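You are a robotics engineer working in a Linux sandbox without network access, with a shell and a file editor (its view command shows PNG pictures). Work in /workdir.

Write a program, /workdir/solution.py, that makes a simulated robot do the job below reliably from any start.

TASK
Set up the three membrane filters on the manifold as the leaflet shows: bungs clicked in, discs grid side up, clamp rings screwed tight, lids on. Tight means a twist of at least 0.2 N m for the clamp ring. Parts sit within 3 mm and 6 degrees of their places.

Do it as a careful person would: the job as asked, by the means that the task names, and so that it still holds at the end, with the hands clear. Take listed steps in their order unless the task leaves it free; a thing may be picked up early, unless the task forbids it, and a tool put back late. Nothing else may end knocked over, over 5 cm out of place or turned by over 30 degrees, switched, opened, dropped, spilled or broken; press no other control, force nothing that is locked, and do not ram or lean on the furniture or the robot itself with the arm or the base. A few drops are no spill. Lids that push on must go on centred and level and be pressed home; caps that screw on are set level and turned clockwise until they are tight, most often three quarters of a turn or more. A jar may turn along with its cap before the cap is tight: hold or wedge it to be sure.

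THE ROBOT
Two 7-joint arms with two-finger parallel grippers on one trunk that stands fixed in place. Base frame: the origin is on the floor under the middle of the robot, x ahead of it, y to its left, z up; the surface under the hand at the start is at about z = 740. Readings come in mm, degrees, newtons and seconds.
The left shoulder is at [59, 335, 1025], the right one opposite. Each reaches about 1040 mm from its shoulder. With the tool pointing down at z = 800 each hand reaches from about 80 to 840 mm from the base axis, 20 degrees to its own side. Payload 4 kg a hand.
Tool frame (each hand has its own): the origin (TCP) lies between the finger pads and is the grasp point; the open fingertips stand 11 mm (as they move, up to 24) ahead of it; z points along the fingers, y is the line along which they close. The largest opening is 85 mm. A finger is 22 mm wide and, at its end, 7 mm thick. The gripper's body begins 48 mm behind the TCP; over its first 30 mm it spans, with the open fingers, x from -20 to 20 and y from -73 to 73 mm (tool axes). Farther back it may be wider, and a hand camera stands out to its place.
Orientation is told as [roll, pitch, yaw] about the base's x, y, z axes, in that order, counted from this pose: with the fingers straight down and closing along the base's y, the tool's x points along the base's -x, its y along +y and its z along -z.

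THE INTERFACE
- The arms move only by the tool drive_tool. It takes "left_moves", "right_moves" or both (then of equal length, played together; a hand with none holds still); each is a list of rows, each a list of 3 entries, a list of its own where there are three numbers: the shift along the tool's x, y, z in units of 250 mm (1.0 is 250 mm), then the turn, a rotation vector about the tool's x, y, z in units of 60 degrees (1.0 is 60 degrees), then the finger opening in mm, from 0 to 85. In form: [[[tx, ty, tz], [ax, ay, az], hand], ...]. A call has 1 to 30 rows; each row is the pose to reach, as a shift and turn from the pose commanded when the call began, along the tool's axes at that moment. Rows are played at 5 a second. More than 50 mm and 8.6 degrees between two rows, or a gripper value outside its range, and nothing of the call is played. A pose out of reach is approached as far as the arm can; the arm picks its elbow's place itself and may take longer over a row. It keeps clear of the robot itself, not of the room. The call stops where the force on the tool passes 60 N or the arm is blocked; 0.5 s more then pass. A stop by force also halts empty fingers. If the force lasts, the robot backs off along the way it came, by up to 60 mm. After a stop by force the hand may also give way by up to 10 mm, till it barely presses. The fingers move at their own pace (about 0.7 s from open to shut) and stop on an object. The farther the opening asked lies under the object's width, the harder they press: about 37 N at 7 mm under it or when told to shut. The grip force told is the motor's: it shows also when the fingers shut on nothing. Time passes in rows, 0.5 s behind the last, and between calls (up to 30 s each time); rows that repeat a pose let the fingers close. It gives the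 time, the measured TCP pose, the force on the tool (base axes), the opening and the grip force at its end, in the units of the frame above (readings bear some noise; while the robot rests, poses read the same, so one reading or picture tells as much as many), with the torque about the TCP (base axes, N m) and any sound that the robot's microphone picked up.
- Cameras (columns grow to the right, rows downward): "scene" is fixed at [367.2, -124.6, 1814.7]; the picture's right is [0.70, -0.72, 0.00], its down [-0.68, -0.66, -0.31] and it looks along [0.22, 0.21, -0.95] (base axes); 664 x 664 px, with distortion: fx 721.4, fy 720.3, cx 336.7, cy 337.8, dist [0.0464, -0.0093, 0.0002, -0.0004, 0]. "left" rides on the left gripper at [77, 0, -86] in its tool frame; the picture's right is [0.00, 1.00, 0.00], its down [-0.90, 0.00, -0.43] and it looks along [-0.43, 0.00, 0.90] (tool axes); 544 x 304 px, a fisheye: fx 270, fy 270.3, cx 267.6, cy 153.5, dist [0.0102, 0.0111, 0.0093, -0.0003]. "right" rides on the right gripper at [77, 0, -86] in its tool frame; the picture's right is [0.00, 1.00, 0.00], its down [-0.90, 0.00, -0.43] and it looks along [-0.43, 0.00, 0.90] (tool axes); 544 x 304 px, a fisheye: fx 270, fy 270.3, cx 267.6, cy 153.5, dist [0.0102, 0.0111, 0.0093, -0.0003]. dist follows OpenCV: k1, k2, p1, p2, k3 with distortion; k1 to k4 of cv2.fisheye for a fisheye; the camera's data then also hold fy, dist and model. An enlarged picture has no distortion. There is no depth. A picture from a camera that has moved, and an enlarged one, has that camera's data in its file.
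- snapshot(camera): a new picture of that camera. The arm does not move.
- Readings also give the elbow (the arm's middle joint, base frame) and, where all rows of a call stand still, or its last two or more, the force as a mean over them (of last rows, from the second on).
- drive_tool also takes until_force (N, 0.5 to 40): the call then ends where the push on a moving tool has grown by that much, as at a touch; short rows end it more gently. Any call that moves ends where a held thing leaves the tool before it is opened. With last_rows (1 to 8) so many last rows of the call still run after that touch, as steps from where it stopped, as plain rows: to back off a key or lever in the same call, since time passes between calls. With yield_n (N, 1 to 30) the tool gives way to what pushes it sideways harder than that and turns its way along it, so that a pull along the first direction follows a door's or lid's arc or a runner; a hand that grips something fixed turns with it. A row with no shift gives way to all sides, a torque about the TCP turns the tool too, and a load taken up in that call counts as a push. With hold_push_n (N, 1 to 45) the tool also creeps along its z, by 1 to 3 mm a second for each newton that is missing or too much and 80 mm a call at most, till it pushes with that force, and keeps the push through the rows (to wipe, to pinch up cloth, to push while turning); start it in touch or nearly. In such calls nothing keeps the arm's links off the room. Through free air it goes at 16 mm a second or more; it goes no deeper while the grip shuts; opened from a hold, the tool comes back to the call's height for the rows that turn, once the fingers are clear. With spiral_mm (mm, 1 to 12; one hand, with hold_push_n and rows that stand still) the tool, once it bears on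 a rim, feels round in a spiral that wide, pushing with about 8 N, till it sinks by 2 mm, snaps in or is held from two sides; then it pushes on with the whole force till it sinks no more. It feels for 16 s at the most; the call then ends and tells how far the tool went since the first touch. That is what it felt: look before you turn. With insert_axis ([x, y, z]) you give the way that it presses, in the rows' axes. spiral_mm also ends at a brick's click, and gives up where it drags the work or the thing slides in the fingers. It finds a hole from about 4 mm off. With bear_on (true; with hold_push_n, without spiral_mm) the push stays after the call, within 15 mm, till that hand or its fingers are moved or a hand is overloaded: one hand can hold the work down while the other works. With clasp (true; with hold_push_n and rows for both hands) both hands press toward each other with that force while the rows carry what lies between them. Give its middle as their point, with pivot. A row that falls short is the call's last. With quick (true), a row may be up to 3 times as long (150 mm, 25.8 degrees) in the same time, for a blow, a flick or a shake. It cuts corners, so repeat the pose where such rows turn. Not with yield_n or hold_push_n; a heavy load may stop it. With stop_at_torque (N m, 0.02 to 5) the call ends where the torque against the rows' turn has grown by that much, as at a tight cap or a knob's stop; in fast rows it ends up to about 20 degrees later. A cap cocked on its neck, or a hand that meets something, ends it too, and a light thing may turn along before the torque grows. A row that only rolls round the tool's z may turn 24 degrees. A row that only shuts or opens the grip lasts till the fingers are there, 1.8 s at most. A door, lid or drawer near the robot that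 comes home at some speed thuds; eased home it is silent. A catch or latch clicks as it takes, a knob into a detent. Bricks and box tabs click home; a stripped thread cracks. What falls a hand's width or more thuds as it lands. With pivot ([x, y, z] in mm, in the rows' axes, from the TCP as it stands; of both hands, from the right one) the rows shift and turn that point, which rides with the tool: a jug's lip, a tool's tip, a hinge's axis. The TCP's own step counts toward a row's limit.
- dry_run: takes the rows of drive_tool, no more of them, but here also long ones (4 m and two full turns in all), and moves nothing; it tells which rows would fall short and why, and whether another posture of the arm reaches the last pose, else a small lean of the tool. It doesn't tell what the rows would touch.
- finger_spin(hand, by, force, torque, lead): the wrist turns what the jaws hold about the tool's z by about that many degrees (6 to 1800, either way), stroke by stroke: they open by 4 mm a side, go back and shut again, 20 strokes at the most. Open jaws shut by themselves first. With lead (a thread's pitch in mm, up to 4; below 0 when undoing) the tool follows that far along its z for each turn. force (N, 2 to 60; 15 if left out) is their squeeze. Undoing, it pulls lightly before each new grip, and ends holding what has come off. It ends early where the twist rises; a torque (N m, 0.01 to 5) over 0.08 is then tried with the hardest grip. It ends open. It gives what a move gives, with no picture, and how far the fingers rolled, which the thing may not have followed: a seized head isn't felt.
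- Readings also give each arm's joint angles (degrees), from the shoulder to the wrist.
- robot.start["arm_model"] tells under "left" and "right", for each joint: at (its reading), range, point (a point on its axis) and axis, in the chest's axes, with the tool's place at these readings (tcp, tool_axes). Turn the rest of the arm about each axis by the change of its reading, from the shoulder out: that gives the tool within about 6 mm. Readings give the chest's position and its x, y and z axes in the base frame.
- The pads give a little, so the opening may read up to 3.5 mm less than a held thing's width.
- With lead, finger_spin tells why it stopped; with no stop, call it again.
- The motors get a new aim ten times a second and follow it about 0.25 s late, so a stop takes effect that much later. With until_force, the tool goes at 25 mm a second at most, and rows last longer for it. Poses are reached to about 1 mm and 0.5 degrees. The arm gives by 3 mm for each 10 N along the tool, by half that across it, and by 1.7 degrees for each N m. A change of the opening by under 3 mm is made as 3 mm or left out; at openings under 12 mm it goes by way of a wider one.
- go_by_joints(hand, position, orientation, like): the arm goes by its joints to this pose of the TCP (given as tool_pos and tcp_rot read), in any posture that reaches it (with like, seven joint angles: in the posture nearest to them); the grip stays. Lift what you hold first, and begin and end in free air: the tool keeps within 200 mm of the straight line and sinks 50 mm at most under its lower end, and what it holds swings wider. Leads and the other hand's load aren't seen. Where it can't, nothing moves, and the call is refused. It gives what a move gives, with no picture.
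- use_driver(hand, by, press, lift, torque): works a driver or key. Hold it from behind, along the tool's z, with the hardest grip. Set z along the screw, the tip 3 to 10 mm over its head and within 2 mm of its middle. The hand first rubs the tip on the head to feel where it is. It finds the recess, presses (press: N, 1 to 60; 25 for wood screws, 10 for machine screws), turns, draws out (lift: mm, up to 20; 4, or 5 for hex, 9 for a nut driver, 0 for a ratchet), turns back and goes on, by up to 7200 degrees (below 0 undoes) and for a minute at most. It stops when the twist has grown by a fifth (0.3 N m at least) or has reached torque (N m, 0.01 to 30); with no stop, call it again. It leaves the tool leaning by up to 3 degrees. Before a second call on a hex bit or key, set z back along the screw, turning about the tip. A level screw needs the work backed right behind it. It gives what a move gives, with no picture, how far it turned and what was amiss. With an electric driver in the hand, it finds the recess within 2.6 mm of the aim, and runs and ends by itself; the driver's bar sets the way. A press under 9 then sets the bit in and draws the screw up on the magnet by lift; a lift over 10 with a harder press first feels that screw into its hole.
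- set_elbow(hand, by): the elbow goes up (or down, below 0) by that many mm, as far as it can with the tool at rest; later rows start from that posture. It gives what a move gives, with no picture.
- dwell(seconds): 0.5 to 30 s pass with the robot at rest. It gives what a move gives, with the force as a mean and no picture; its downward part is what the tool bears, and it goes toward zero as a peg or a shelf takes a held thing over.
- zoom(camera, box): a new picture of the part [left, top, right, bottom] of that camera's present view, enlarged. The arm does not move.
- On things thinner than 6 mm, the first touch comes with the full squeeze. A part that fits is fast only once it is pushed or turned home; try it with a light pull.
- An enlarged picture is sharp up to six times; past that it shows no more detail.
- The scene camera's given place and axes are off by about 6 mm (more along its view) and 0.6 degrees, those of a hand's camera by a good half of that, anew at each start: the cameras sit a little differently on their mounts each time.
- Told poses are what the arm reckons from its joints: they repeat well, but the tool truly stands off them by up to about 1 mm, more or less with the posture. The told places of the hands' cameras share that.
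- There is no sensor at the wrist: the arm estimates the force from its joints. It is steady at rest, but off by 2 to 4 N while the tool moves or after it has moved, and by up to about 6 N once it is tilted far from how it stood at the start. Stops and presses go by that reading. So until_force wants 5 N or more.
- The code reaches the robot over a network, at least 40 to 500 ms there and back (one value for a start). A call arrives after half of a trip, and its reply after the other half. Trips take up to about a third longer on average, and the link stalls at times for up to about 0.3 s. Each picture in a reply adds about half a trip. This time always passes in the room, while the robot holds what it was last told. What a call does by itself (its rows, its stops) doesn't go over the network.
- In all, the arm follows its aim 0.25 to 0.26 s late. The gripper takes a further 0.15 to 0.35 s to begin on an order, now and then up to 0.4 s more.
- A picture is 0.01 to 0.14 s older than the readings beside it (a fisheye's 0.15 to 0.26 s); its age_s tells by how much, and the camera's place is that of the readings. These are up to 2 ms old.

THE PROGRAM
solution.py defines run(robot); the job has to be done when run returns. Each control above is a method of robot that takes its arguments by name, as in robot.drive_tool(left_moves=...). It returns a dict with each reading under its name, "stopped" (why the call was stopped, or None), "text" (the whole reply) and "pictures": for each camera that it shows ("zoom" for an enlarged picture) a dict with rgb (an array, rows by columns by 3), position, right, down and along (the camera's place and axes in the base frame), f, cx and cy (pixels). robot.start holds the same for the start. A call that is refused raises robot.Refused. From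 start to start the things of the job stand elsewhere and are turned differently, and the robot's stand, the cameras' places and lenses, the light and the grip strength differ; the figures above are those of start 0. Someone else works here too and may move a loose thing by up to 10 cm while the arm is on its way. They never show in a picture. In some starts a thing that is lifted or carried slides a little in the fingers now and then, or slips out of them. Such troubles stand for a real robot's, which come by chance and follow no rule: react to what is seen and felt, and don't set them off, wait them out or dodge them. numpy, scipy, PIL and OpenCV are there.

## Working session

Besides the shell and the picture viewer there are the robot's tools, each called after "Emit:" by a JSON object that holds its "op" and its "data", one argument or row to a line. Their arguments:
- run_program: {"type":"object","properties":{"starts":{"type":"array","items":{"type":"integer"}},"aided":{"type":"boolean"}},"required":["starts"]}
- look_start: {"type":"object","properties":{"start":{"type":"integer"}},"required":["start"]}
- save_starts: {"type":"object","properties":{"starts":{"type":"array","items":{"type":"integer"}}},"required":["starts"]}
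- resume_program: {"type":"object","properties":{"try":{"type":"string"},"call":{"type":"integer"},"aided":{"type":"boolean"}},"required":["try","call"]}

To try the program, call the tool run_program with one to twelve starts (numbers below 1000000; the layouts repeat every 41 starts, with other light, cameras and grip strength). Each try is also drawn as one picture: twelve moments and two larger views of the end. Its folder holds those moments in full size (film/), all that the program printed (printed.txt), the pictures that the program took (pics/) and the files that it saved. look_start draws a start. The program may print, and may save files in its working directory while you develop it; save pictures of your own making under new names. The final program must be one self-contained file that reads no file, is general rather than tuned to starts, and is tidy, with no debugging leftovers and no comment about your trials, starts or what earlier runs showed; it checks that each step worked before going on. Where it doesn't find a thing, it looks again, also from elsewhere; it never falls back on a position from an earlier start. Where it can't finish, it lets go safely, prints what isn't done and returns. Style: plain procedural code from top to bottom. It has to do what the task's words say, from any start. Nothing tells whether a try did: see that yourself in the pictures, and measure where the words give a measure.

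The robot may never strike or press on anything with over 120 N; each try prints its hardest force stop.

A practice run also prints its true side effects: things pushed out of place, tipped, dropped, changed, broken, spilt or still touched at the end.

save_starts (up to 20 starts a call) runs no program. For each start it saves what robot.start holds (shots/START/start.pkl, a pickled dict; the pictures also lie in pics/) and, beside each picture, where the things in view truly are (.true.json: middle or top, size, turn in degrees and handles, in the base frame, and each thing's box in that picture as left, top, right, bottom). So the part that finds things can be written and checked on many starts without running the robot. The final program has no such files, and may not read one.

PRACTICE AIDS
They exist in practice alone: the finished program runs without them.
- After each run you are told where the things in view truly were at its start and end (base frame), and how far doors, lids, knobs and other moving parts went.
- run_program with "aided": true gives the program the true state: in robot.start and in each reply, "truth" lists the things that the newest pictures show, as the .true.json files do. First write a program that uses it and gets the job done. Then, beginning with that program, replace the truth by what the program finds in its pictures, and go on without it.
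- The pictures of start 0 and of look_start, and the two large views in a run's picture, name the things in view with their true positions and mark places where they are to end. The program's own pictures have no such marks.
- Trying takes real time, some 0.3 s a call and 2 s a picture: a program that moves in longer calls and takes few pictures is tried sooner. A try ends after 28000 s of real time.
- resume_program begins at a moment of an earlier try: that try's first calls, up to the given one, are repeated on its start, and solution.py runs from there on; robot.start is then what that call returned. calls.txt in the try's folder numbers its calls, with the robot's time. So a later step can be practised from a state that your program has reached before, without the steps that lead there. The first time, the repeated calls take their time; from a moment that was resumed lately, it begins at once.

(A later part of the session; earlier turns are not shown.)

Emit:
{"op": "run_program", "data": {
  "starts": [0,4,7,10,5,14,19,23,26,31,33,37]
}}

```text
start 0: the program ran to its end; ended at 1341 s after 792 calls; force stops 0; side effects: mf holder1 is still touched; picture: runs/021_start0/film.png
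truly, at the start (base frame, mm): filter manifold middle [759.0, 8.0, 774.0], turned -86.0 degrees; filter holder middle [691.0, 467.0, 769.0], turned -71.0 degrees; membrane disc middle [482.0, 297.0, 758.0], turned -93.0 degrees; filter funnel middle [507.0, -150.0, 772.0], turned -77.0 degrees; funnel lid middle [481.0, 137.0, 754.0], turned -137.0 degrees; filter holder middle [472.0, 458.0, 769.0], turned -127.0 degrees; membrane disc middle [553.0, 293.0, 758.0], turned -93.0 degrees; filter funnel middle [546.0, -61.0, 772.0], turned -101.0 degrees; funnel lid middle [639.0, 186.0, 754.0], turned -169.0 degrees; filter holder middle [567.0, 453.0, 769.0], turned -50.0 degrees; membrane disc middle [625.0, 289.0, 758.0], turned -93.0 degrees; filter funnel middle [523.0, -223.0, 772.0], turned -170.0 degrees; funnel lid middle [632.0, -52.0, 754.0], turned -167.0 degrees; rubber bung middle [460.0, 218.0, 753.0], turned -92.0 degrees; clamp ring middle [452.0, -71.0, 750.0], turned -13.0 degrees; rubber bung middle [660.0, 103.0, 753.0], turned 41.0 degrees
truly, at the end (base frame, mm): filter manifold middle [767.0, -16.0, 774.0], turned -84.0 degrees; filter holder middle [756.0, 78.0, 825.0], turned -164.0 degrees; membrane disc middle [779.0, -109.0, 854.0], turned -161.0 degrees; filter funnel middle [767.0, -16.0, 886.0], turned -67.0 degrees; funnel lid middle [481.0, 137.0, 754.0], turned -137.0 degrees; filter holder middle [778.0, -110.0, 826.0], turned 71.0 degrees; membrane disc middle [767.0, -16.0, 853.0], turned -178.0 degrees; filter funnel middle [756.0, 79.0, 886.0], turned -129.0 degrees; funnel lid middle [639.0, 186.0, 754.0], turned -169.0 degrees; filter holder middle [767.0, -17.0, 825.0], turned 133.0 degrees; membrane disc middle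 [756.0, 78.0, 853.0], turned -145.0 degrees; filter funnel middle [781.0, -108.0, 887.0], turned -4.0 degrees; funnel lid middle [632.0, -52.0, 754.0], turned -167.0 degrees; rubber bung middle [777.0, -111.0, 807.0], turned -134.0 degrees; clamp ring middle [780.0, -109.0, 860.0], turned -44.0 degrees; rubber bung middle [756.0, 78.0, 807.0], turned 42.0 degrees
Stopped by a refused move: row 1 steps farther than a row can; nothing moved
Not done: left filter: no lid; middle filter: no lid; right filter: no lid; right filter: ring not tight
t 1340.7 calls 788

start 4: the program ran to its end; ended at 1498 s after 881 calls; force stops 0; side effects: none; picture: runs/021_start4/film.png
truly, at the start (base frame, mm): filter manifold middle [559.0, 118.0, 774.0], turned -95.0 degrees; filter holder middle [401.0, 425.0, 774.0], turned -93.0 degrees; membrane disc middle [359.0, 339.0, 758.0], turned -93.0 degrees; filter funnel middle [310.0, -110.0, 772.0], turned 18.0 degrees; funnel lid middle [323.0, 189.0, 754.0], turned 44.0 degrees; filter holder middle [362.0, 510.0, 769.0], turned -65.0 degrees; membrane disc middle [431.0, 335.0, 758.0], turned -93.0 degrees; filter funnel middle [516.0, -98.0, 772.0], turned 98.0 degrees; funnel lid middle [405.0, 182.0, 754.0], turned -98.0 degrees; filter holder middle [603.0, 506.0, 769.0], turned 176.0 degrees; membrane disc middle [503.0, 331.0, 758.0], turned -93.0 degrees; filter funnel middle [650.0, -211.0, 772.0], turned 137.0 degrees; funnel lid middle [451.0, 93.0, 754.0], turned -79.0 degrees; rubber bung middle [480.0, 501.0, 753.0], turned -147.0 degrees; clamp ring middle [335.0, 16.0, 750.0], turned -89.0 degrees; rubber bung middle [351.0, 107.0, 753.0], turned -12.0 degrees
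truly, at the end (base frame, mm): filter manifold middle [558.0, 120.0, 774.0], turned -95.0 degrees; filter holder middle [567.0, 214.0, 825.0], turned -124.0 degrees; filter funnel middle [558.0, 120.0, 886.0], turned 15.0 degrees; funnel lid middle [548.0, 25.0, 925.0], turned -16.0 degrees; filter holder middle [548.0, 25.0, 825.0], turned -141.0 degrees; membrane disc middle [558.0, 120.0, 853.0], turned 167.0 degrees; filter funnel middle [567.0, 214.0, 886.0], turned 131.0 degrees; funnel lid middle [567.0, 214.0, 925.0], turned -83.0 degrees; filter holder middle [558.0, 120.0, 825.0], turned -171.0 degrees; membrane disc middle [567.0, 214.0, 853.0], turned -108.0 degrees; filter funnel middle [549.0, 25.0, 886.0], turned -160.0 degrees; funnel lid middle [559.0, 119.0, 925.0], turned -4.0 degrees; rubber bung middle [549.0, 25.0, 807.0], turned -117.0 degrees; clamp ring middle [567.0, 214.0, 860.0], turned -89.0 degrees; rubber bung middle [558.0, 120.0, 807.0], turned -29.0 degrees; clamp ring middle [548.0, 25.0, 852.0], turned -87.0 degrees
Not done: left filter: ring not tight
t 1498.4 calls 881

start 7: the program ran to its end; ended at 1601 s after 904 calls; force stops 0; side effects: none; picture: runs/021_start7/film.png
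truly, at the start (base frame, mm): filter manifold middle [633.0, 116.0, 774.0], turned -86.0 degrees; filter holder middle [658.0, 376.0, 769.0], turned -47.0 degrees; membrane disc middle [355.0, 264.0, 758.0], turned -80.0 degrees; filter funnel middle [507.0, -198.0, 772.0], turned 90.0 degrees; funnel lid middle [396.0, 101.0, 754.0], turned 10.0 degrees; filter holder middle [396.0, 372.0, 774.0], turned -179.0 degrees; membrane disc middle [426.0, 277.0, 758.0], turned -80.0 degrees; filter funnel middle [640.0, -123.0, 772.0], turned -169.0 degrees; funnel lid middle [518.0, 172.0, 754.0], turned 37.0 degrees; filter holder middle [487.0, 457.0, 769.0], turned -40.0 degrees; membrane disc middle [497.0, 290.0, 758.0], turned -80.0 degrees; filter funnel middle [682.0, -222.0, 772.0], turned 70.0 degrees; funnel lid middle [461.0, 27.0, 754.0], turned -88.0 degrees; rubber bung middle [374.0, 179.0, 753.0], turned 48.0 degrees; clamp ring middle [387.0, -155.0, 750.0], turned -87.0 degrees; rubber bung middle [528.0, 28.0, 753.0], turned -159.0 degrees
truly, at the end (base frame, mm): filter manifold middle [633.0, 117.0, 774.0], turned -86.0 degrees; filter holder middle [626.0, 212.0, 825.0], turned -94.0 degrees; filter funnel middle [633.0, 117.0, 886.0], turned 83.0 degrees; funnel lid middle [640.0, 22.0, 925.0], turned 9.0 degrees; filter holder middle [633.0, 117.0, 825.0], turned 129.0 degrees; filter funnel middle [625.0, 211.0, 886.0], turned 161.0 degrees; funnel lid middle [626.0, 211.0, 925.0], turned 82.0 degrees; filter holder middle [640.0, 23.0, 825.0], turned -155.0 degrees; membrane disc middle [626.0, 212.0, 853.0], turned -123.0 degrees; filter funnel middle [640.0, 22.0, 886.0], turned -60.0 degrees; funnel lid middle [634.0, 117.0, 925.0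], turned -73.0 degrees; rubber bung middle [633.0, 117.0, 807.0], turned 63.0 degrees; clamp ring middle [640.0, 23.0, 852.0], turned -128.0 degrees; rubber bung middle [626.0, 212.0, 807.0], turned -22.0 degrees; clamp ring middle [626.0, 212.0, 852.0], turned 140.0 degrees; rubber bung middle [640.0, 22.0, 807.0], turned -170.0 degrees
All three filters are set up.
t 1601.4 calls 904

start 10: the program ran to its end; ended at 1663 s after 913 calls; force stops 0; side effects: none; picture: runs/021_start10/film.png
truly, at the start (base frame, mm): filter manifold middle [570.0, 122.0, 774.0], turned -90.0 degrees; filter holder middle [625.0, 432.0, 769.0], turned 151.0 degrees; membrane disc middle [323.0, 340.0, 758.0], turned -90.0 degrees; filter funnel middle [405.0, 133.0, 772.0], turned -175.0 degrees; funnel lid middle [320.0, 122.0, 754.0], turned -180.0 degrees; filter holder middle [381.0, 514.0, 769.0], turned 113.0 degrees; membrane disc middle [395.0, 340.0, 758.0], turned -90.0 degrees; filter funnel middle [474.0, -50.0, 772.0], turned -25.0 degrees; funnel lid middle [474.0, 248.0, 754.0], turned -130.0 degrees; filter holder middle [300.0, 505.0, 769.0], turned 117.0 degrees; membrane disc middle [467.0, 340.0, 758.0], turned -90.0 degrees; filter funnel middle [509.0, -154.0, 772.0], turned -98.0 degrees; funnel lid middle [475.0, 166.0, 754.0], turned -10.0 degrees; rubber bung middle [317.0, 248.0, 753.0], turned 73.0 degrees; clamp ring middle [380.0, -2.0, 750.0], turned -84.0 degrees; rubber bung middle [403.0, 203.0, 753.0], turned 163.0 degrees
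truly, at the end (base frame, mm): filter manifold middle [570.0, 122.0, 774.0], turned -90.0 degrees; filter holder middle [571.0, 217.0, 825.0], turned 5.0 degrees; filter funnel middle [571.0, 217.0, 886.0], turned -160.0 degrees; funnel lid middle [570.0, 27.0, 925.0], turned 150.0 degrees; filter holder middle [569.0, 122.0, 825.0], turned 98.0 degrees; filter funnel middle [569.0, 122.0, 886.0], turned -56.0 degrees; funnel lid middle [571.0, 216.0, 925.0], turned 171.0 degrees; filter holder middle [569.0, 27.0, 825.0], turned 18.0 degrees; filter funnel middle [569.0, 27.0, 886.0], turned 175.0 degrees; funnel lid middle [569.0, 121.0, 925.0], turned 50.0 degrees; rubber bung middle [569.0, 27.0, 807.0], turned 58.0 degrees; clamp ring middle [571.0, 217.0, 860.0], turned -68.0 degrees; rubber bung middle [570.0, 122.0, 807.0], turned 117.0 degrees; clamp ring middle [569.0, 27.0, 852.0], turned 122.0 degrees; rubber bung middle [570.0, 217.0, 807.0], turned 69.0 degrees; clamp ring middle [569.0, 122.0, 852.0], turned 157.0 degrees
Not done: left filter: ring not tight
t 1662.4 calls 913

start 5: the program ran to its end; ended at 1902 s after 1198 calls; force stops 0; side effects: mf ring1 is still touched; picture: runs/021_start5/film.png
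truly, at the start (base frame, mm): filter manifold middle [629.0, 105.0, 774.0], turned -91.0 degrees; filter holder middle [587.0, 445.0, 769.0], turned 115.0 degrees; membrane disc middle [349.0, 281.0, 758.0], turned -95.0 degrees; filter funnel middle [638.0, -155.0, 772.0], turned -94.0 degrees; funnel lid middle [536.0, -10.0, 754.0], turned 91.0 degrees; filter holder middle [436.0, 454.0, 769.0], turned 97.0 degrees; membrane disc middle [421.0, 275.0, 758.0], turned -95.0 degrees; filter funnel middle [471.0, -215.0, 772.0], turned 47.0 degrees; funnel lid middle [354.0, -100.0, 754.0], turned 91.0 degrees; filter holder middle [752.0, 366.0, 769.0], turned -127.0 degrees; membrane disc middle [493.0, 268.0, 758.0], turned -95.0 degrees; filter funnel middle [571.0, -166.0, 772.0], turned -90.0 degrees; funnel lid middle [652.0, -272.0, 754.0], turned -106.0 degrees; rubber bung middle [542.0, 107.0, 753.0], turned -13.0 degrees; clamp ring middle [374.0, 56.0, 750.0], turned 138.0 degrees; rubber bung middle [446.0, 183.0, 753.0], turned -107.0 degrees
truly, at the end (base frame, mm): filter manifold middle [629.0, 105.0, 774.0], turned -91.0 degrees; filter holder middle [629.0, 105.0, 825.0], turned 32.0 degrees; membrane disc middle [629.0, 10.0, 853.0], turned 161.0 degrees; filter funnel middle [630.0, 200.0, 886.0], turned -80.0 degrees; funnel lid middle [536.0, -10.0, 754.0], turned 91.0 degrees; filter holder middle [628.0, 9.0, 825.0], turned 52.0 degrees; membrane disc middle [629.0, 105.0, 853.0], turned -159.0 degrees; filter funnel middle [594.0, -44.0, 805.0], turned 161.0 degrees; funnel lid middle [354.0, -100.0, 754.0], turned 91.0 degrees; membrane disc middle [630.0, 199.0, 853.0], turned -97.0 degrees; filter funnel middle [630.0, 105.0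, 886.0], turned -127.0 degrees; funnel lid middle [652.0, -272.0, 754.0], turned -106.0 degrees; rubber bung middle [630.0, 200.0, 807.0], turned 39.0 degrees; clamp ring middle [631.0, 199.0, 852.0], turned 135.0 degrees; rubber bung middle [629.0, 105.0, 807.0], turned -107.0 degrees; clamp ring middle [637.0, -145.0, 1072.0], turned 159.0 degrees
by_joints(hand=hand, position=place.tolist(), orientation=angles.tolist(), like=q.tolist()))
               ~~~~~~~~~~~~~~~~~~^^^^^^^^^^^^^^^^^^^^^^^^^^^^^^^^^^^^^^^^^^^^^^^^^^^^^^^^^^^^^^^^^^^^^^^^^^^^^^^^^^
  File "solution.py", line 1456, in call
    if r.get('t',0)>_LIMIT[0]: raise TimeoutError('dev limit')
                               ^^^^^^^^^^^^^^^^^^^^^^^^^^^^^^^
TimeoutError: dev limit

t 1898.3 calls 1195

start 14: the program ran to its end; ended at 1902 s after 964 calls; force stops 0; side effects: mf holder0 is still touched; picture: runs/021_start14/film.png
truly, at the start (base frame, mm): filter manifold middle [644.0, 127.0, 774.0], turned -82.0 degrees; filter holder middle [653.0, 372.0, 769.0], turned -176.0 degrees; membrane disc middle [380.0, 302.0, 758.0], turned -94.0 degrees; filter funnel middle [669.0, -106.0, 772.0], turned 6.0 degrees; funnel lid middle [345.0, 215.0, 754.0], turned -176.0 degrees; filter holder middle [419.0, 167.0, 769.0], turned -178.0 degrees; membrane disc middle [452.0, 297.0, 758.0], turned -94.0 degrees; filter funnel middle [456.0, -217.0, 772.0], turned 115.0 degrees; funnel lid middle [459.0, 76.0, 754.0], turned 144.0 degrees; filter holder middle [489.0, 457.0, 769.0], turned -73.0 degrees; membrane disc middle [524.0, 291.0, 758.0], turned -94.0 degrees; filter funnel middle [587.0, -216.0, 772.0], turned 85.0 degrees; funnel lid middle [509.0, -21.0, 754.0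], turned -136.0 degrees; rubber bung middle [491.0, 232.0, 753.0], turned -8.0 degrees; clamp ring middle [378.0, -76.0, 750.0], turned 174.0 degrees; rubber bung middle [532.0, 131.0, 753.0], turned 65.0 degrees
truly, at the end (base frame, mm): filter manifold middle [644.0, 127.0, 774.0], turned -82.0 degrees; filter holder middle [631.0, 222.0, 825.0], turned 169.0 degrees; membrane disc middle [657.0, 33.0, 853.0], turned -126.0 degrees; filter funnel middle [748.0, -242.0, 763.0], turned -74.0 degrees; funnel lid middle [345.0, 215.0, 754.0], turned -176.0 degrees; filter holder middle [644.0, 127.0, 825.0], turned -163.0 degrees; membrane disc middle [644.0, 128.0, 853.0], turned -144.0 degrees; filter funnel middle [644.0, 129.0, 886.0], turned -5.0 degrees; funnel lid middle [459.0, 76.0, 754.0], turned 144.0 degrees; filter holder middle [657.0, 33.0, 825.0], turned -49.0 degrees; membrane disc middle [630.0, 222.0, 853.0], turned -112.0 degrees; filter funnel middle [631.0, 223.0, 886.0], turned 128.0 degrees; funnel lid middle [509.0, -21.0, 754.0], turned -136.0 degrees; rubber bung middle [644.0, 127.0, 807.0], turned -58.0 degrees; clamp ring middle [378.0, -76.0, 750.0], turned 174.0 degrees; rubber bung middle [631.0, 221.0, 807.0], turned 106.0 degrees
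^^^^^^^^^^^^^^^^^^^^^^^^^
  File "solution.py", line 324, in follow
    now.update(robot.drive_tool(**{hand + "_moves": rows}, **options))
               ~~~~~~~~~~~~~~~~^^^^^^^^^^^^^^^^^^^^^^^^^^^^^^^^^^^^^^
  File "solution.py", line 1456, in call
    if r.get('t',0)>_LIMIT[0]: raise TimeoutError('dev limit')
                               ^^^^^^^^^^^^^^^^^^^^^^^^^^^^^^^
TimeoutError: dev limit

t 1897.9 calls 960

start 19: the program ran to its end; ended at 1901 s after 1038 calls; force stops 0; side effects: mf lid2 is still touched; picture: runs/021_start19/film.png
truly, at the start (base frame, mm): filter manifold middle [659.0, 85.0, 774.0], turned -91.0 degrees; filter holder middle [380.0, 454.0, 769.0], turned 158.0 degrees; membrane disc middle [374.0, 261.0, 758.0], turned -84.0 degrees; filter funnel middle [379.0, -192.0, 772.0], turned -113.0 degrees; funnel lid middle [377.0, 13.0, 754.0], turned 176.0 degrees; filter holder middle [550.0, 467.0, 769.0], turned -147.0 degrees; membrane disc middle [446.0, 269.0, 758.0], turned -84.0 degrees; filter funnel middle [643.0, -185.0, 772.0], turned -42.0 degrees; funnel lid middle [547.0, 48.0, 754.0], turned -33.0 degrees; filter holder middle [710.0, 358.0, 769.0], turned 179.0 degrees; membrane disc middle [518.0, 277.0, 758.0], turned -84.0 degrees; filter funnel middle [561.0, -150.0, 772.0], turned -94.0 degrees; funnel lid middle [559.0, -54.0, 754.0], turned -86.0 degrees; rubber bung middle [366.0, 126.0, 753.0], turned -129.0 degrees; clamp ring middle [477.0, -174.0, 750.0], turned 129.0 degrees; rubber bung middle [553.0, 179.0, 753.0], turned 87.0 degrees
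truly, at the end (base frame, mm): filter manifold middle [664.0, 84.0, 774.0], turned -89.0 degrees; filter holder middle [666.0, -11.0, 825.0], turned 9.0 degrees; membrane disc middle [666.0, -11.0, 853.0], turned 44.0 degrees; filter funnel middle [665.0, -11.0, 886.0], turned -157.0 degrees; funnel lid middle [377.0, 13.0, 754.0], turned 176.0 degrees; filter holder middle [664.0, 84.0, 825.0], turned 94.0 degrees; membrane disc middle [664.0, 84.0, 853.0], turned -174.0 degrees; filter funnel middle [664.0, 84.0, 886.0], turned -102.0 degrees; funnel lid middle [664.0, 178.0, 925.0], turned 12.0 degrees; filter holder middle [663.0, 179.0, 825.0], turned 82.0 degrees; membrane disc middle [663.0, 178.0, 853.0], turned -150.0 degrees; filter funnel middle [664.0, 178.0, 886.0], turned -121.0 degrees; funnel lid middle [633.0, 100.0, 954.0], turned -86.0 degrees; rubber bung middle [665.0, -11.0, 807.0], turned -150.0 degrees; clamp ring middle [664.0, 84.0, 852.0], turned 70.0 degrees; rubber bung middle [663.0, 179.0, 807.0], turned -31.0 degrees
 s in shares], **options)
  File "solution.py", line 324, in follow
    now.update(robot.drive_tool(**{hand + "_moves": rows}, **options))
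               ~~~~~~~~~~~~~~~~^^^^^^^^^^^^^^^^^^^^^^^^^^^^^^^^^^^^^^
  File "solution.py", line 1456, in call
    if r.get('t',0)>_LIMIT[0]: raise TimeoutError('dev limit')
                               ^^^^^^^^^^^^^^^^^^^^^^^^^^^^^^^
TimeoutError: dev limit

t 1899.5 calls 1038

start 23: the program ran to its end; ended at 1903 s after 1163 calls; force stops 0; side effects: none; picture: runs/021_start23/film.png
truly, at the start (base frame, mm): filter manifold middle [758.0, 120.0, 774.0], turned -90.0 degrees; filter holder middle [556.0, 459.0, 769.0], turned 36.0 degrees; membrane disc middle [513.0, 307.0, 758.0], turned -100.0 degrees; filter funnel middle [492.0, -157.0, 772.0], turned -96.0 degrees; funnel lid middle [451.0, 451.0, 754.0], turned 108.0 degrees; filter holder middle [490.0, 150.0, 769.0], turned -38.0 degrees; membrane disc middle [584.0, 294.0, 758.0], turned -100.0 degrees; filter funnel middle [477.0, -235.0, 772.0], turned -83.0 degrees; funnel lid middle [609.0, 145.0, 754.0], turned 100.0 degrees; filter holder middle [772.0, 402.0, 769.0], turned -137.0 degrees; membrane disc middle [655.0, 281.0, 758.0], turned -100.0 degrees; filter funnel middle [738.0, -265.0, 772.0], turned -23.0 degrees; funnel lid middle [563.0, 21.0, 754.0], turned 22.0 degrees; rubber bung middle [647.0, -37.0, 753.0], turned 106.0 degrees; clamp ring middle [517.0, -63.0, 750.0], turned -113.0 degrees; rubber bung middle [673.0, 82.0, 753.0], turned 94.0 degrees
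truly, at the end (base frame, mm): filter manifold middle [778.0, 99.0, 774.0], turned -91.0 degrees; filter holder middle [777.0, 4.0, 825.0], turned -68.0 degrees; membrane disc middle [777.0, 3.0, 853.0], turned -134.0 degrees; filter funnel middle [723.0, 49.0, 766.0], turned 51.0 degrees; funnel lid middle [451.0, 451.0, 754.0], turned 108.0 degrees; filter holder middle [778.0, 99.0, 825.0], turned -59.0 degrees; membrane disc middle [778.0, 99.0, 853.0], turned -45.0 degrees; filter funnel middle [477.0, -235.0, 772.0], turned -83.0 degrees; funnel lid middle [609.0, 145.0, 754.0], turned 100.0 degrees; filter holder middle [779.0, 194.0, 825.0], turned -142.0 degrees; membrane disc middle [779.0, 194.0, 853.0], turned -110.0 degrees; filter funnel middle [808.0, -149.0, 763.0], turned -9.0 degrees; funnel lid middle [563.0, 21.0, 754.0], turned 22.0 degrees; rubber bung middle [778.0, 99.0, 807.0], turned 123.0 degrees; clamp ring middle [517.0, -63.0, 750.0], turned -113.0 degrees; rubber bung middle [779.0, 194.0, 807.0], turned 111.0 degrees
by_joints(hand=hand, position=place.tolist(), orientation=angles.tolist(), like=q.tolist()))
               ~~~~~~~~~~~~~~~~~~^^^^^^^^^^^^^^^^^^^^^^^^^^^^^^^^^^^^^^^^^^^^^^^^^^^^^^^^^^^^^^^^^^^^^^^^^^^^^^^^^^
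  File "solution.py", line 1456, in call
    if r.get('t',0)>_LIMIT[0]: raise TimeoutError('dev limit')
                               ^^^^^^^^^^^^^^^^^^^^^^^^^^^^^^^
TimeoutError: dev limit

t 1894.0 calls 1163

start 26: the program ran to its end; ended at 1607 s after 978 calls; force stops 0; side effects: none; picture: runs/021_start26/film.png
truly, at the start (base frame, mm): filter manifold middle [483.0, 70.0, 774.0], turned 89.0 degrees; filter holder middle [242.0, 403.0, 769.0], turned 68.0 degrees; membrane disc middle [265.0, 285.0, 758.0], turned -84.0 degrees; filter funnel middle [266.0, -213.0, 772.0], turned 152.0 degrees; funnel lid middle [295.0, 199.0, 754.0], turned -129.0 degrees; filter holder middle [543.0, 382.0, 769.0], turned 20.0 degrees; membrane disc middle [337.0, 293.0, 758.0], turned -84.0 degrees; filter funnel middle [574.0, -150.0, 772.0], turned -34.0 degrees; funnel lid middle [339.0, 119.0, 754.0], turned -170.0 degrees; filter holder middle [576.0, 54.0, 769.0], turned -85.0 degrees; membrane disc middle [408.0, 300.0, 758.0], turned -84.0 degrees; filter funnel middle [527.0, -235.0, 772.0], turned -137.0 degrees; funnel lid middle [362.0, 43.0, 754.0], turned -54.0 degrees; rubber bung middle [416.0, 446.0, 753.0], turned 37.0 degrees; clamp ring middle [272.0, -118.0, 750.0], turned -89.0 degrees; rubber bung middle [480.0, 286.0, 753.0], turned 179.0 degrees
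truly, at the end (base frame, mm): filter manifold middle [483.0, 70.0, 774.0], turned 89.0 degrees; filter holder middle [481.0, -25.0, 825.0], turned -9.0 degrees; filter funnel middle [266.0, -213.0, 772.0], turned 152.0 degrees; funnel lid middle [295.0, 199.0, 754.0], turned -129.0 degrees; filter holder middle [483.0, 70.0, 825.0], turned -10.0 degrees; membrane disc middle [371.0, 288.0, 748.0], turned 101.0 degrees; filter funnel middle [484.0, 165.0, 886.0], turned -49.0 degrees; funnel lid middle [485.0, 165.0, 925.0], turned -155.0 degrees; filter holder middle [484.0, 165.0, 825.0], turned -110.0 degrees; membrane disc middle [485.0, 164.0, 853.0], turned -137.0 degrees; filter funnel middle [481.0, -25.0, 886.0], turned 174.0 degrees; funnel lid middle [482.0, -25.0, 925.0], turned -39.0 degrees; rubber bung middle [483.0, 70.0, 807.0], turned 53.0 degrees; clamp ring middle [272.0, -118.0, 750.0], turned -89.0 degrees; rubber bung middle [485.0, 165.0, 807.0], turned -151.0 degrees; clamp ring middle [481.0, -25.0, 852.0], turned 102.0 degrees
Not done: middle filter: no disc; middle filter: no funnel; middle filter: no ring; middle filter: no lid; middle filter: ring not tight
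t 1607.1 calls 974

start 31: the program ran to its end; ended at 1902 s after 985 calls; force stops 0; side effects: mf ring0 is still touched; picture: runs/021_start31/film.png
truly, at the start (base frame, mm): filter manifold middle [721.0, 131.0, 774.0], turned 92.0 degrees; filter holder middle [636.0, 446.0, 769.0], turned 165.0 degrees; membrane disc middle [460.0, 301.0, 758.0], turned -97.0 degrees; filter funnel middle [477.0, -187.0, 772.0], turned 24.0 degrees; funnel lid middle [517.0, 81.0, 754.0], turned -91.0 degrees; filter holder middle [552.0, 441.0, 769.0], turned 0.0 degrees; membrane disc middle [532.0, 292.0, 758.0], turned -97.0 degrees; filter funnel middle [578.0, -218.0, 772.0], turned 112.0 degrees; funnel lid middle [610.0, 125.0, 754.0], turned 81.0 degrees; filter holder middle [787.0, 415.0, 769.0], turned -17.0 degrees; membrane disc middle [603.0, 282.0, 758.0], turned -97.0 degrees; filter funnel middle [513.0, 11.0, 772.0], turned 173.0 degrees; funnel lid middle [719.0, -179.0, 754.0], turned -69.0 degrees; rubber bung middle [440.0, 41.0, 753.0], turned -133.0 degrees; clamp ring middle [495.0, -83.0, 750.0], turned -116.0 degrees; rubber bung middle [452.0, 448.0, 753.0], turned 175.0 degrees
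truly, at the end (base frame, mm): filter manifold middle [723.0, 133.0, 774.0], turned 91.0 degrees; filter holder middle [723.0, 132.0, 825.0], turned 75.0 degrees; membrane disc middle [725.0, 38.0, 853.0], turned -40.0 degrees; filter funnel middle [725.0, 38.0, 886.0], turned 39.0 degrees; funnel lid middle [517.0, 81.0, 754.0], turned -91.0 degrees; filter holder middle [724.0, 38.0, 825.0], turned -150.0 degrees; membrane disc middle [723.0, 133.0, 853.0], turned -172.0 degrees; filter funnel middle [550.0, 172.0, 764.0], turned -149.0 degrees; funnel lid middle [596.0, 29.0, 754.0], turned -152.0 degrees; filter holder middle [721.0, 227.0, 825.0], turned -113.0 degrees; filter funnel middle [721.0, 228.0, 886.0], turned -96.0 degrees; funnel lid middle [719.0, -179.0, 754.0], turned -69.0 degrees; rubber bung middle [723.0, 133.0, 807.0], turned -14.0 degrees; clamp ring middle [695.0, 163.0, 956.0], turned -102.0 degrees; rubber bung middle [725.0, 38.0, 807.0], turned 56.0 degrees; clamp ring middle [721.0, 227.0, 852.0], turned -69.0 degrees
by_joints(hand=hand, position=place.tolist(), orientation=angles.tolist(), like=q.tolist()))
               ~~~~~~~~~~~~~~~~~~^^^^^^^^^^^^^^^^^^^^^^^^^^^^^^^^^^^^^^^^^^^^^^^^^^^^^^^^^^^^^^^^^^^^^^^^^^^^^^^^^^
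  File "solution.py", line 1456, in call
    if r.get('t',0)>_LIMIT[0]: raise TimeoutError('dev limit')
                               ^^^^^^^^^^^^^^^^^^^^^^^^^^^^^^^
TimeoutError: dev limit

t 1899.3 calls 983

start 33: the program ran to its end; ended at 1901 s after 1284 calls; force stops 1, the hardest at 62 N; side effects: mf ring0 is still touched; picture: runs/021_start33/film.png
truly, at the start (base frame, mm): filter manifold middle [745.0, 99.0, 774.0], turned -92.0 degrees; filter holder middle [484.0, 365.0, 774.0], turned -91.0 degrees; membrane disc middle [454.0, 279.0, 758.0], turned -88.0 degrees; filter funnel middle [601.0, -118.0, 772.0], turned 19.0 degrees; funnel lid middle [485.0, 121.0, 754.0], turned -100.0 degrees; filter holder middle [845.0, 336.0, 769.0], turned -161.0 degrees; membrane disc middle [526.0, 281.0, 758.0], turned -88.0 degrees; filter funnel middle [749.0, -125.0, 772.0], turned 43.0 degrees; funnel lid middle [462.0, 443.0, 754.0], turned 32.0 degrees; filter holder middle [519.0, 198.0, 769.0], turned -161.0 degrees; membrane disc middle [598.0, 283.0, 758.0], turned -88.0 degrees; filter funnel middle [507.0, -213.0, 772.0], turned 93.0 degrees; funnel lid middle [609.0, 214.0, 754.0], turned -110.0 degrees; rubber bung middle [573.0, 79.0, 753.0], turned -118.0 degrees; clamp ring middle [493.0, -50.0, 750.0], turned -171.0 degrees; rubber bung middle [578.0, -31.0, 753.0], turned -55.0 degrees
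truly, at the end (base frame, mm): filter manifold middle [759.0, 103.0, 774.0], turned -97.0 degrees; filter holder middle [747.0, 9.0, 825.0], turned 93.0 degrees; filter funnel middle [805.0, 151.0, 763.0], turned 177.0 degrees; funnel lid middle [485.0, 121.0, 754.0], turned -100.0 degrees; filter holder middle [771.0, 197.0, 825.0], turned 141.0 degrees; membrane disc middle [805.0, 100.0, 743.0], turned 165.0 degrees; filter funnel middle [800.0, 70.0, 766.0], turned -95.0 degrees; funnel lid middle [462.0, 443.0, 754.0], turned 32.0 degrees; filter holder middle [759.0, 103.0, 825.0], turned 149.0 degrees; membrane disc middle [770.0, 197.0, 853.0], turned -110.0 degrees; filter funnel middle [795.0, 1.0, 763.0], turned 80.0 degrees; funnel lid middle [609.0, 214.0, 754.0], turned -110.0 degrees; rubber bung middle [771.0, 197.0, 807.0], turned -95.0 degrees; clamp ring middle [478.0, 275.0, 1068.0], turned -31.0 degrees; rubber bung middle [759.0, 103.0, 807.0], turned -47.0 degrees; clamp ring middle [810.0, -241.0, 750.0], turned 22.0 degrees
by_joints(hand=hand, position=place.tolist(), orientation=angles.tolist(), like=q.tolist()))
               ~~~~~~~~~~~~~~~~~~^^^^^^^^^^^^^^^^^^^^^^^^^^^^^^^^^^^^^^^^^^^^^^^^^^^^^^^^^^^^^^^^^^^^^^^^^^^^^^^^^^
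  File "solution.py", line 1456, in call
    if r.get('t',0)>_LIMIT[0]: raise TimeoutError('dev limit')
                               ^^^^^^^^^^^^^^^^^^^^^^^^^^^^^^^
TimeoutError: dev limit

t 1897.8 calls 1284

start 37: the program ran to its end; ended at 1775 s after 1002 calls; force stops 0; side effects: none; picture: runs/021_start37/film.png
truly, at the start (base frame, mm): filter manifold middle [549.0, 124.0, 774.0], turned -90.0 degrees; filter holder middle [274.0, 461.0, 769.0], turned 126.0 degrees; membrane disc middle [302.0, 264.0, 758.0], turned -87.0 degrees; filter funnel middle [388.0, -216.0, 772.0], turned -102.0 degrees; funnel lid middle [424.0, 139.0, 754.0], turned 3.0 degrees; filter holder middle [530.0, 340.0, 769.0], turned -177.0 degrees; membrane disc middle [374.0, 268.0, 758.0], turned -87.0 degrees; filter funnel middle [600.0, -273.0, 772.0], turned 7.0 degrees; funnel lid middle [481.0, -130.0, 754.0], turned 170.0 degrees; filter holder middle [635.0, 369.0, 769.0], turned -101.0 degrees; membrane disc middle [446.0, 271.0, 758.0], turned -87.0 degrees; filter funnel middle [295.0, -87.0, 772.0], turned -128.0 degrees; funnel lid middle [378.0, -116.0, 754.0], turned -116.0 degrees; rubber bung middle [413.0, 451.0, 753.0], turned -41.0 degrees; clamp ring middle [284.0, -176.0, 750.0], turned 17.0 degrees; rubber bung middle [330.0, 199.0, 753.0], turned -162.0 degrees
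truly, at the end (base frame, mm): filter manifold middle [549.0, 124.0, 774.0], turned -91.0 degrees; filter holder middle [274.0, 461.0, 769.0], turned 126.0 degrees; membrane disc middle [302.0, 264.0, 758.0], turned -87.0 degrees; filter funnel middle [549.0, 123.0, 886.0], turned -165.0 degrees; funnel lid middle [551.0, 218.0, 925.0], turned 33.0 degrees; filter holder middle [550.0, 219.0, 825.0], turned 137.0 degrees; filter funnel middle [600.0, -273.0, 772.0], turned 7.0 degrees; funnel lid middle [549.0, 123.0, 925.0], turned -175.0 degrees; filter holder middle [549.0, 124.0, 825.0], turned 137.0 degrees; filter funnel middle [550.0, 219.0, 886.0], turned -158.0 degrees; funnel lid middle [378.0, -116.0, 754.0], turned -116.0 degrees; rubber bung middle [551.0, 27.0, 815.0], turned -147.0 degrees; clamp ring middle [284.0, -176.0, 750.0], turned 17.0 degrees; rubber bung middle [550.0, 219.0, 807.0], turned 154.0 degrees; clamp ring middle [550.0, 219.0, 852.0], turned 40.0 degrees; rubber bung middle [549.0, 124.0, 807.0], turned 67.0 degrees
Not done: right filter: no bung; right filter: no holder; right filter: no disc; right filter: no funnel; right filter: no ring; right filter: no lid; right filter: ring not tight
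t 1775.3 calls 1000
```

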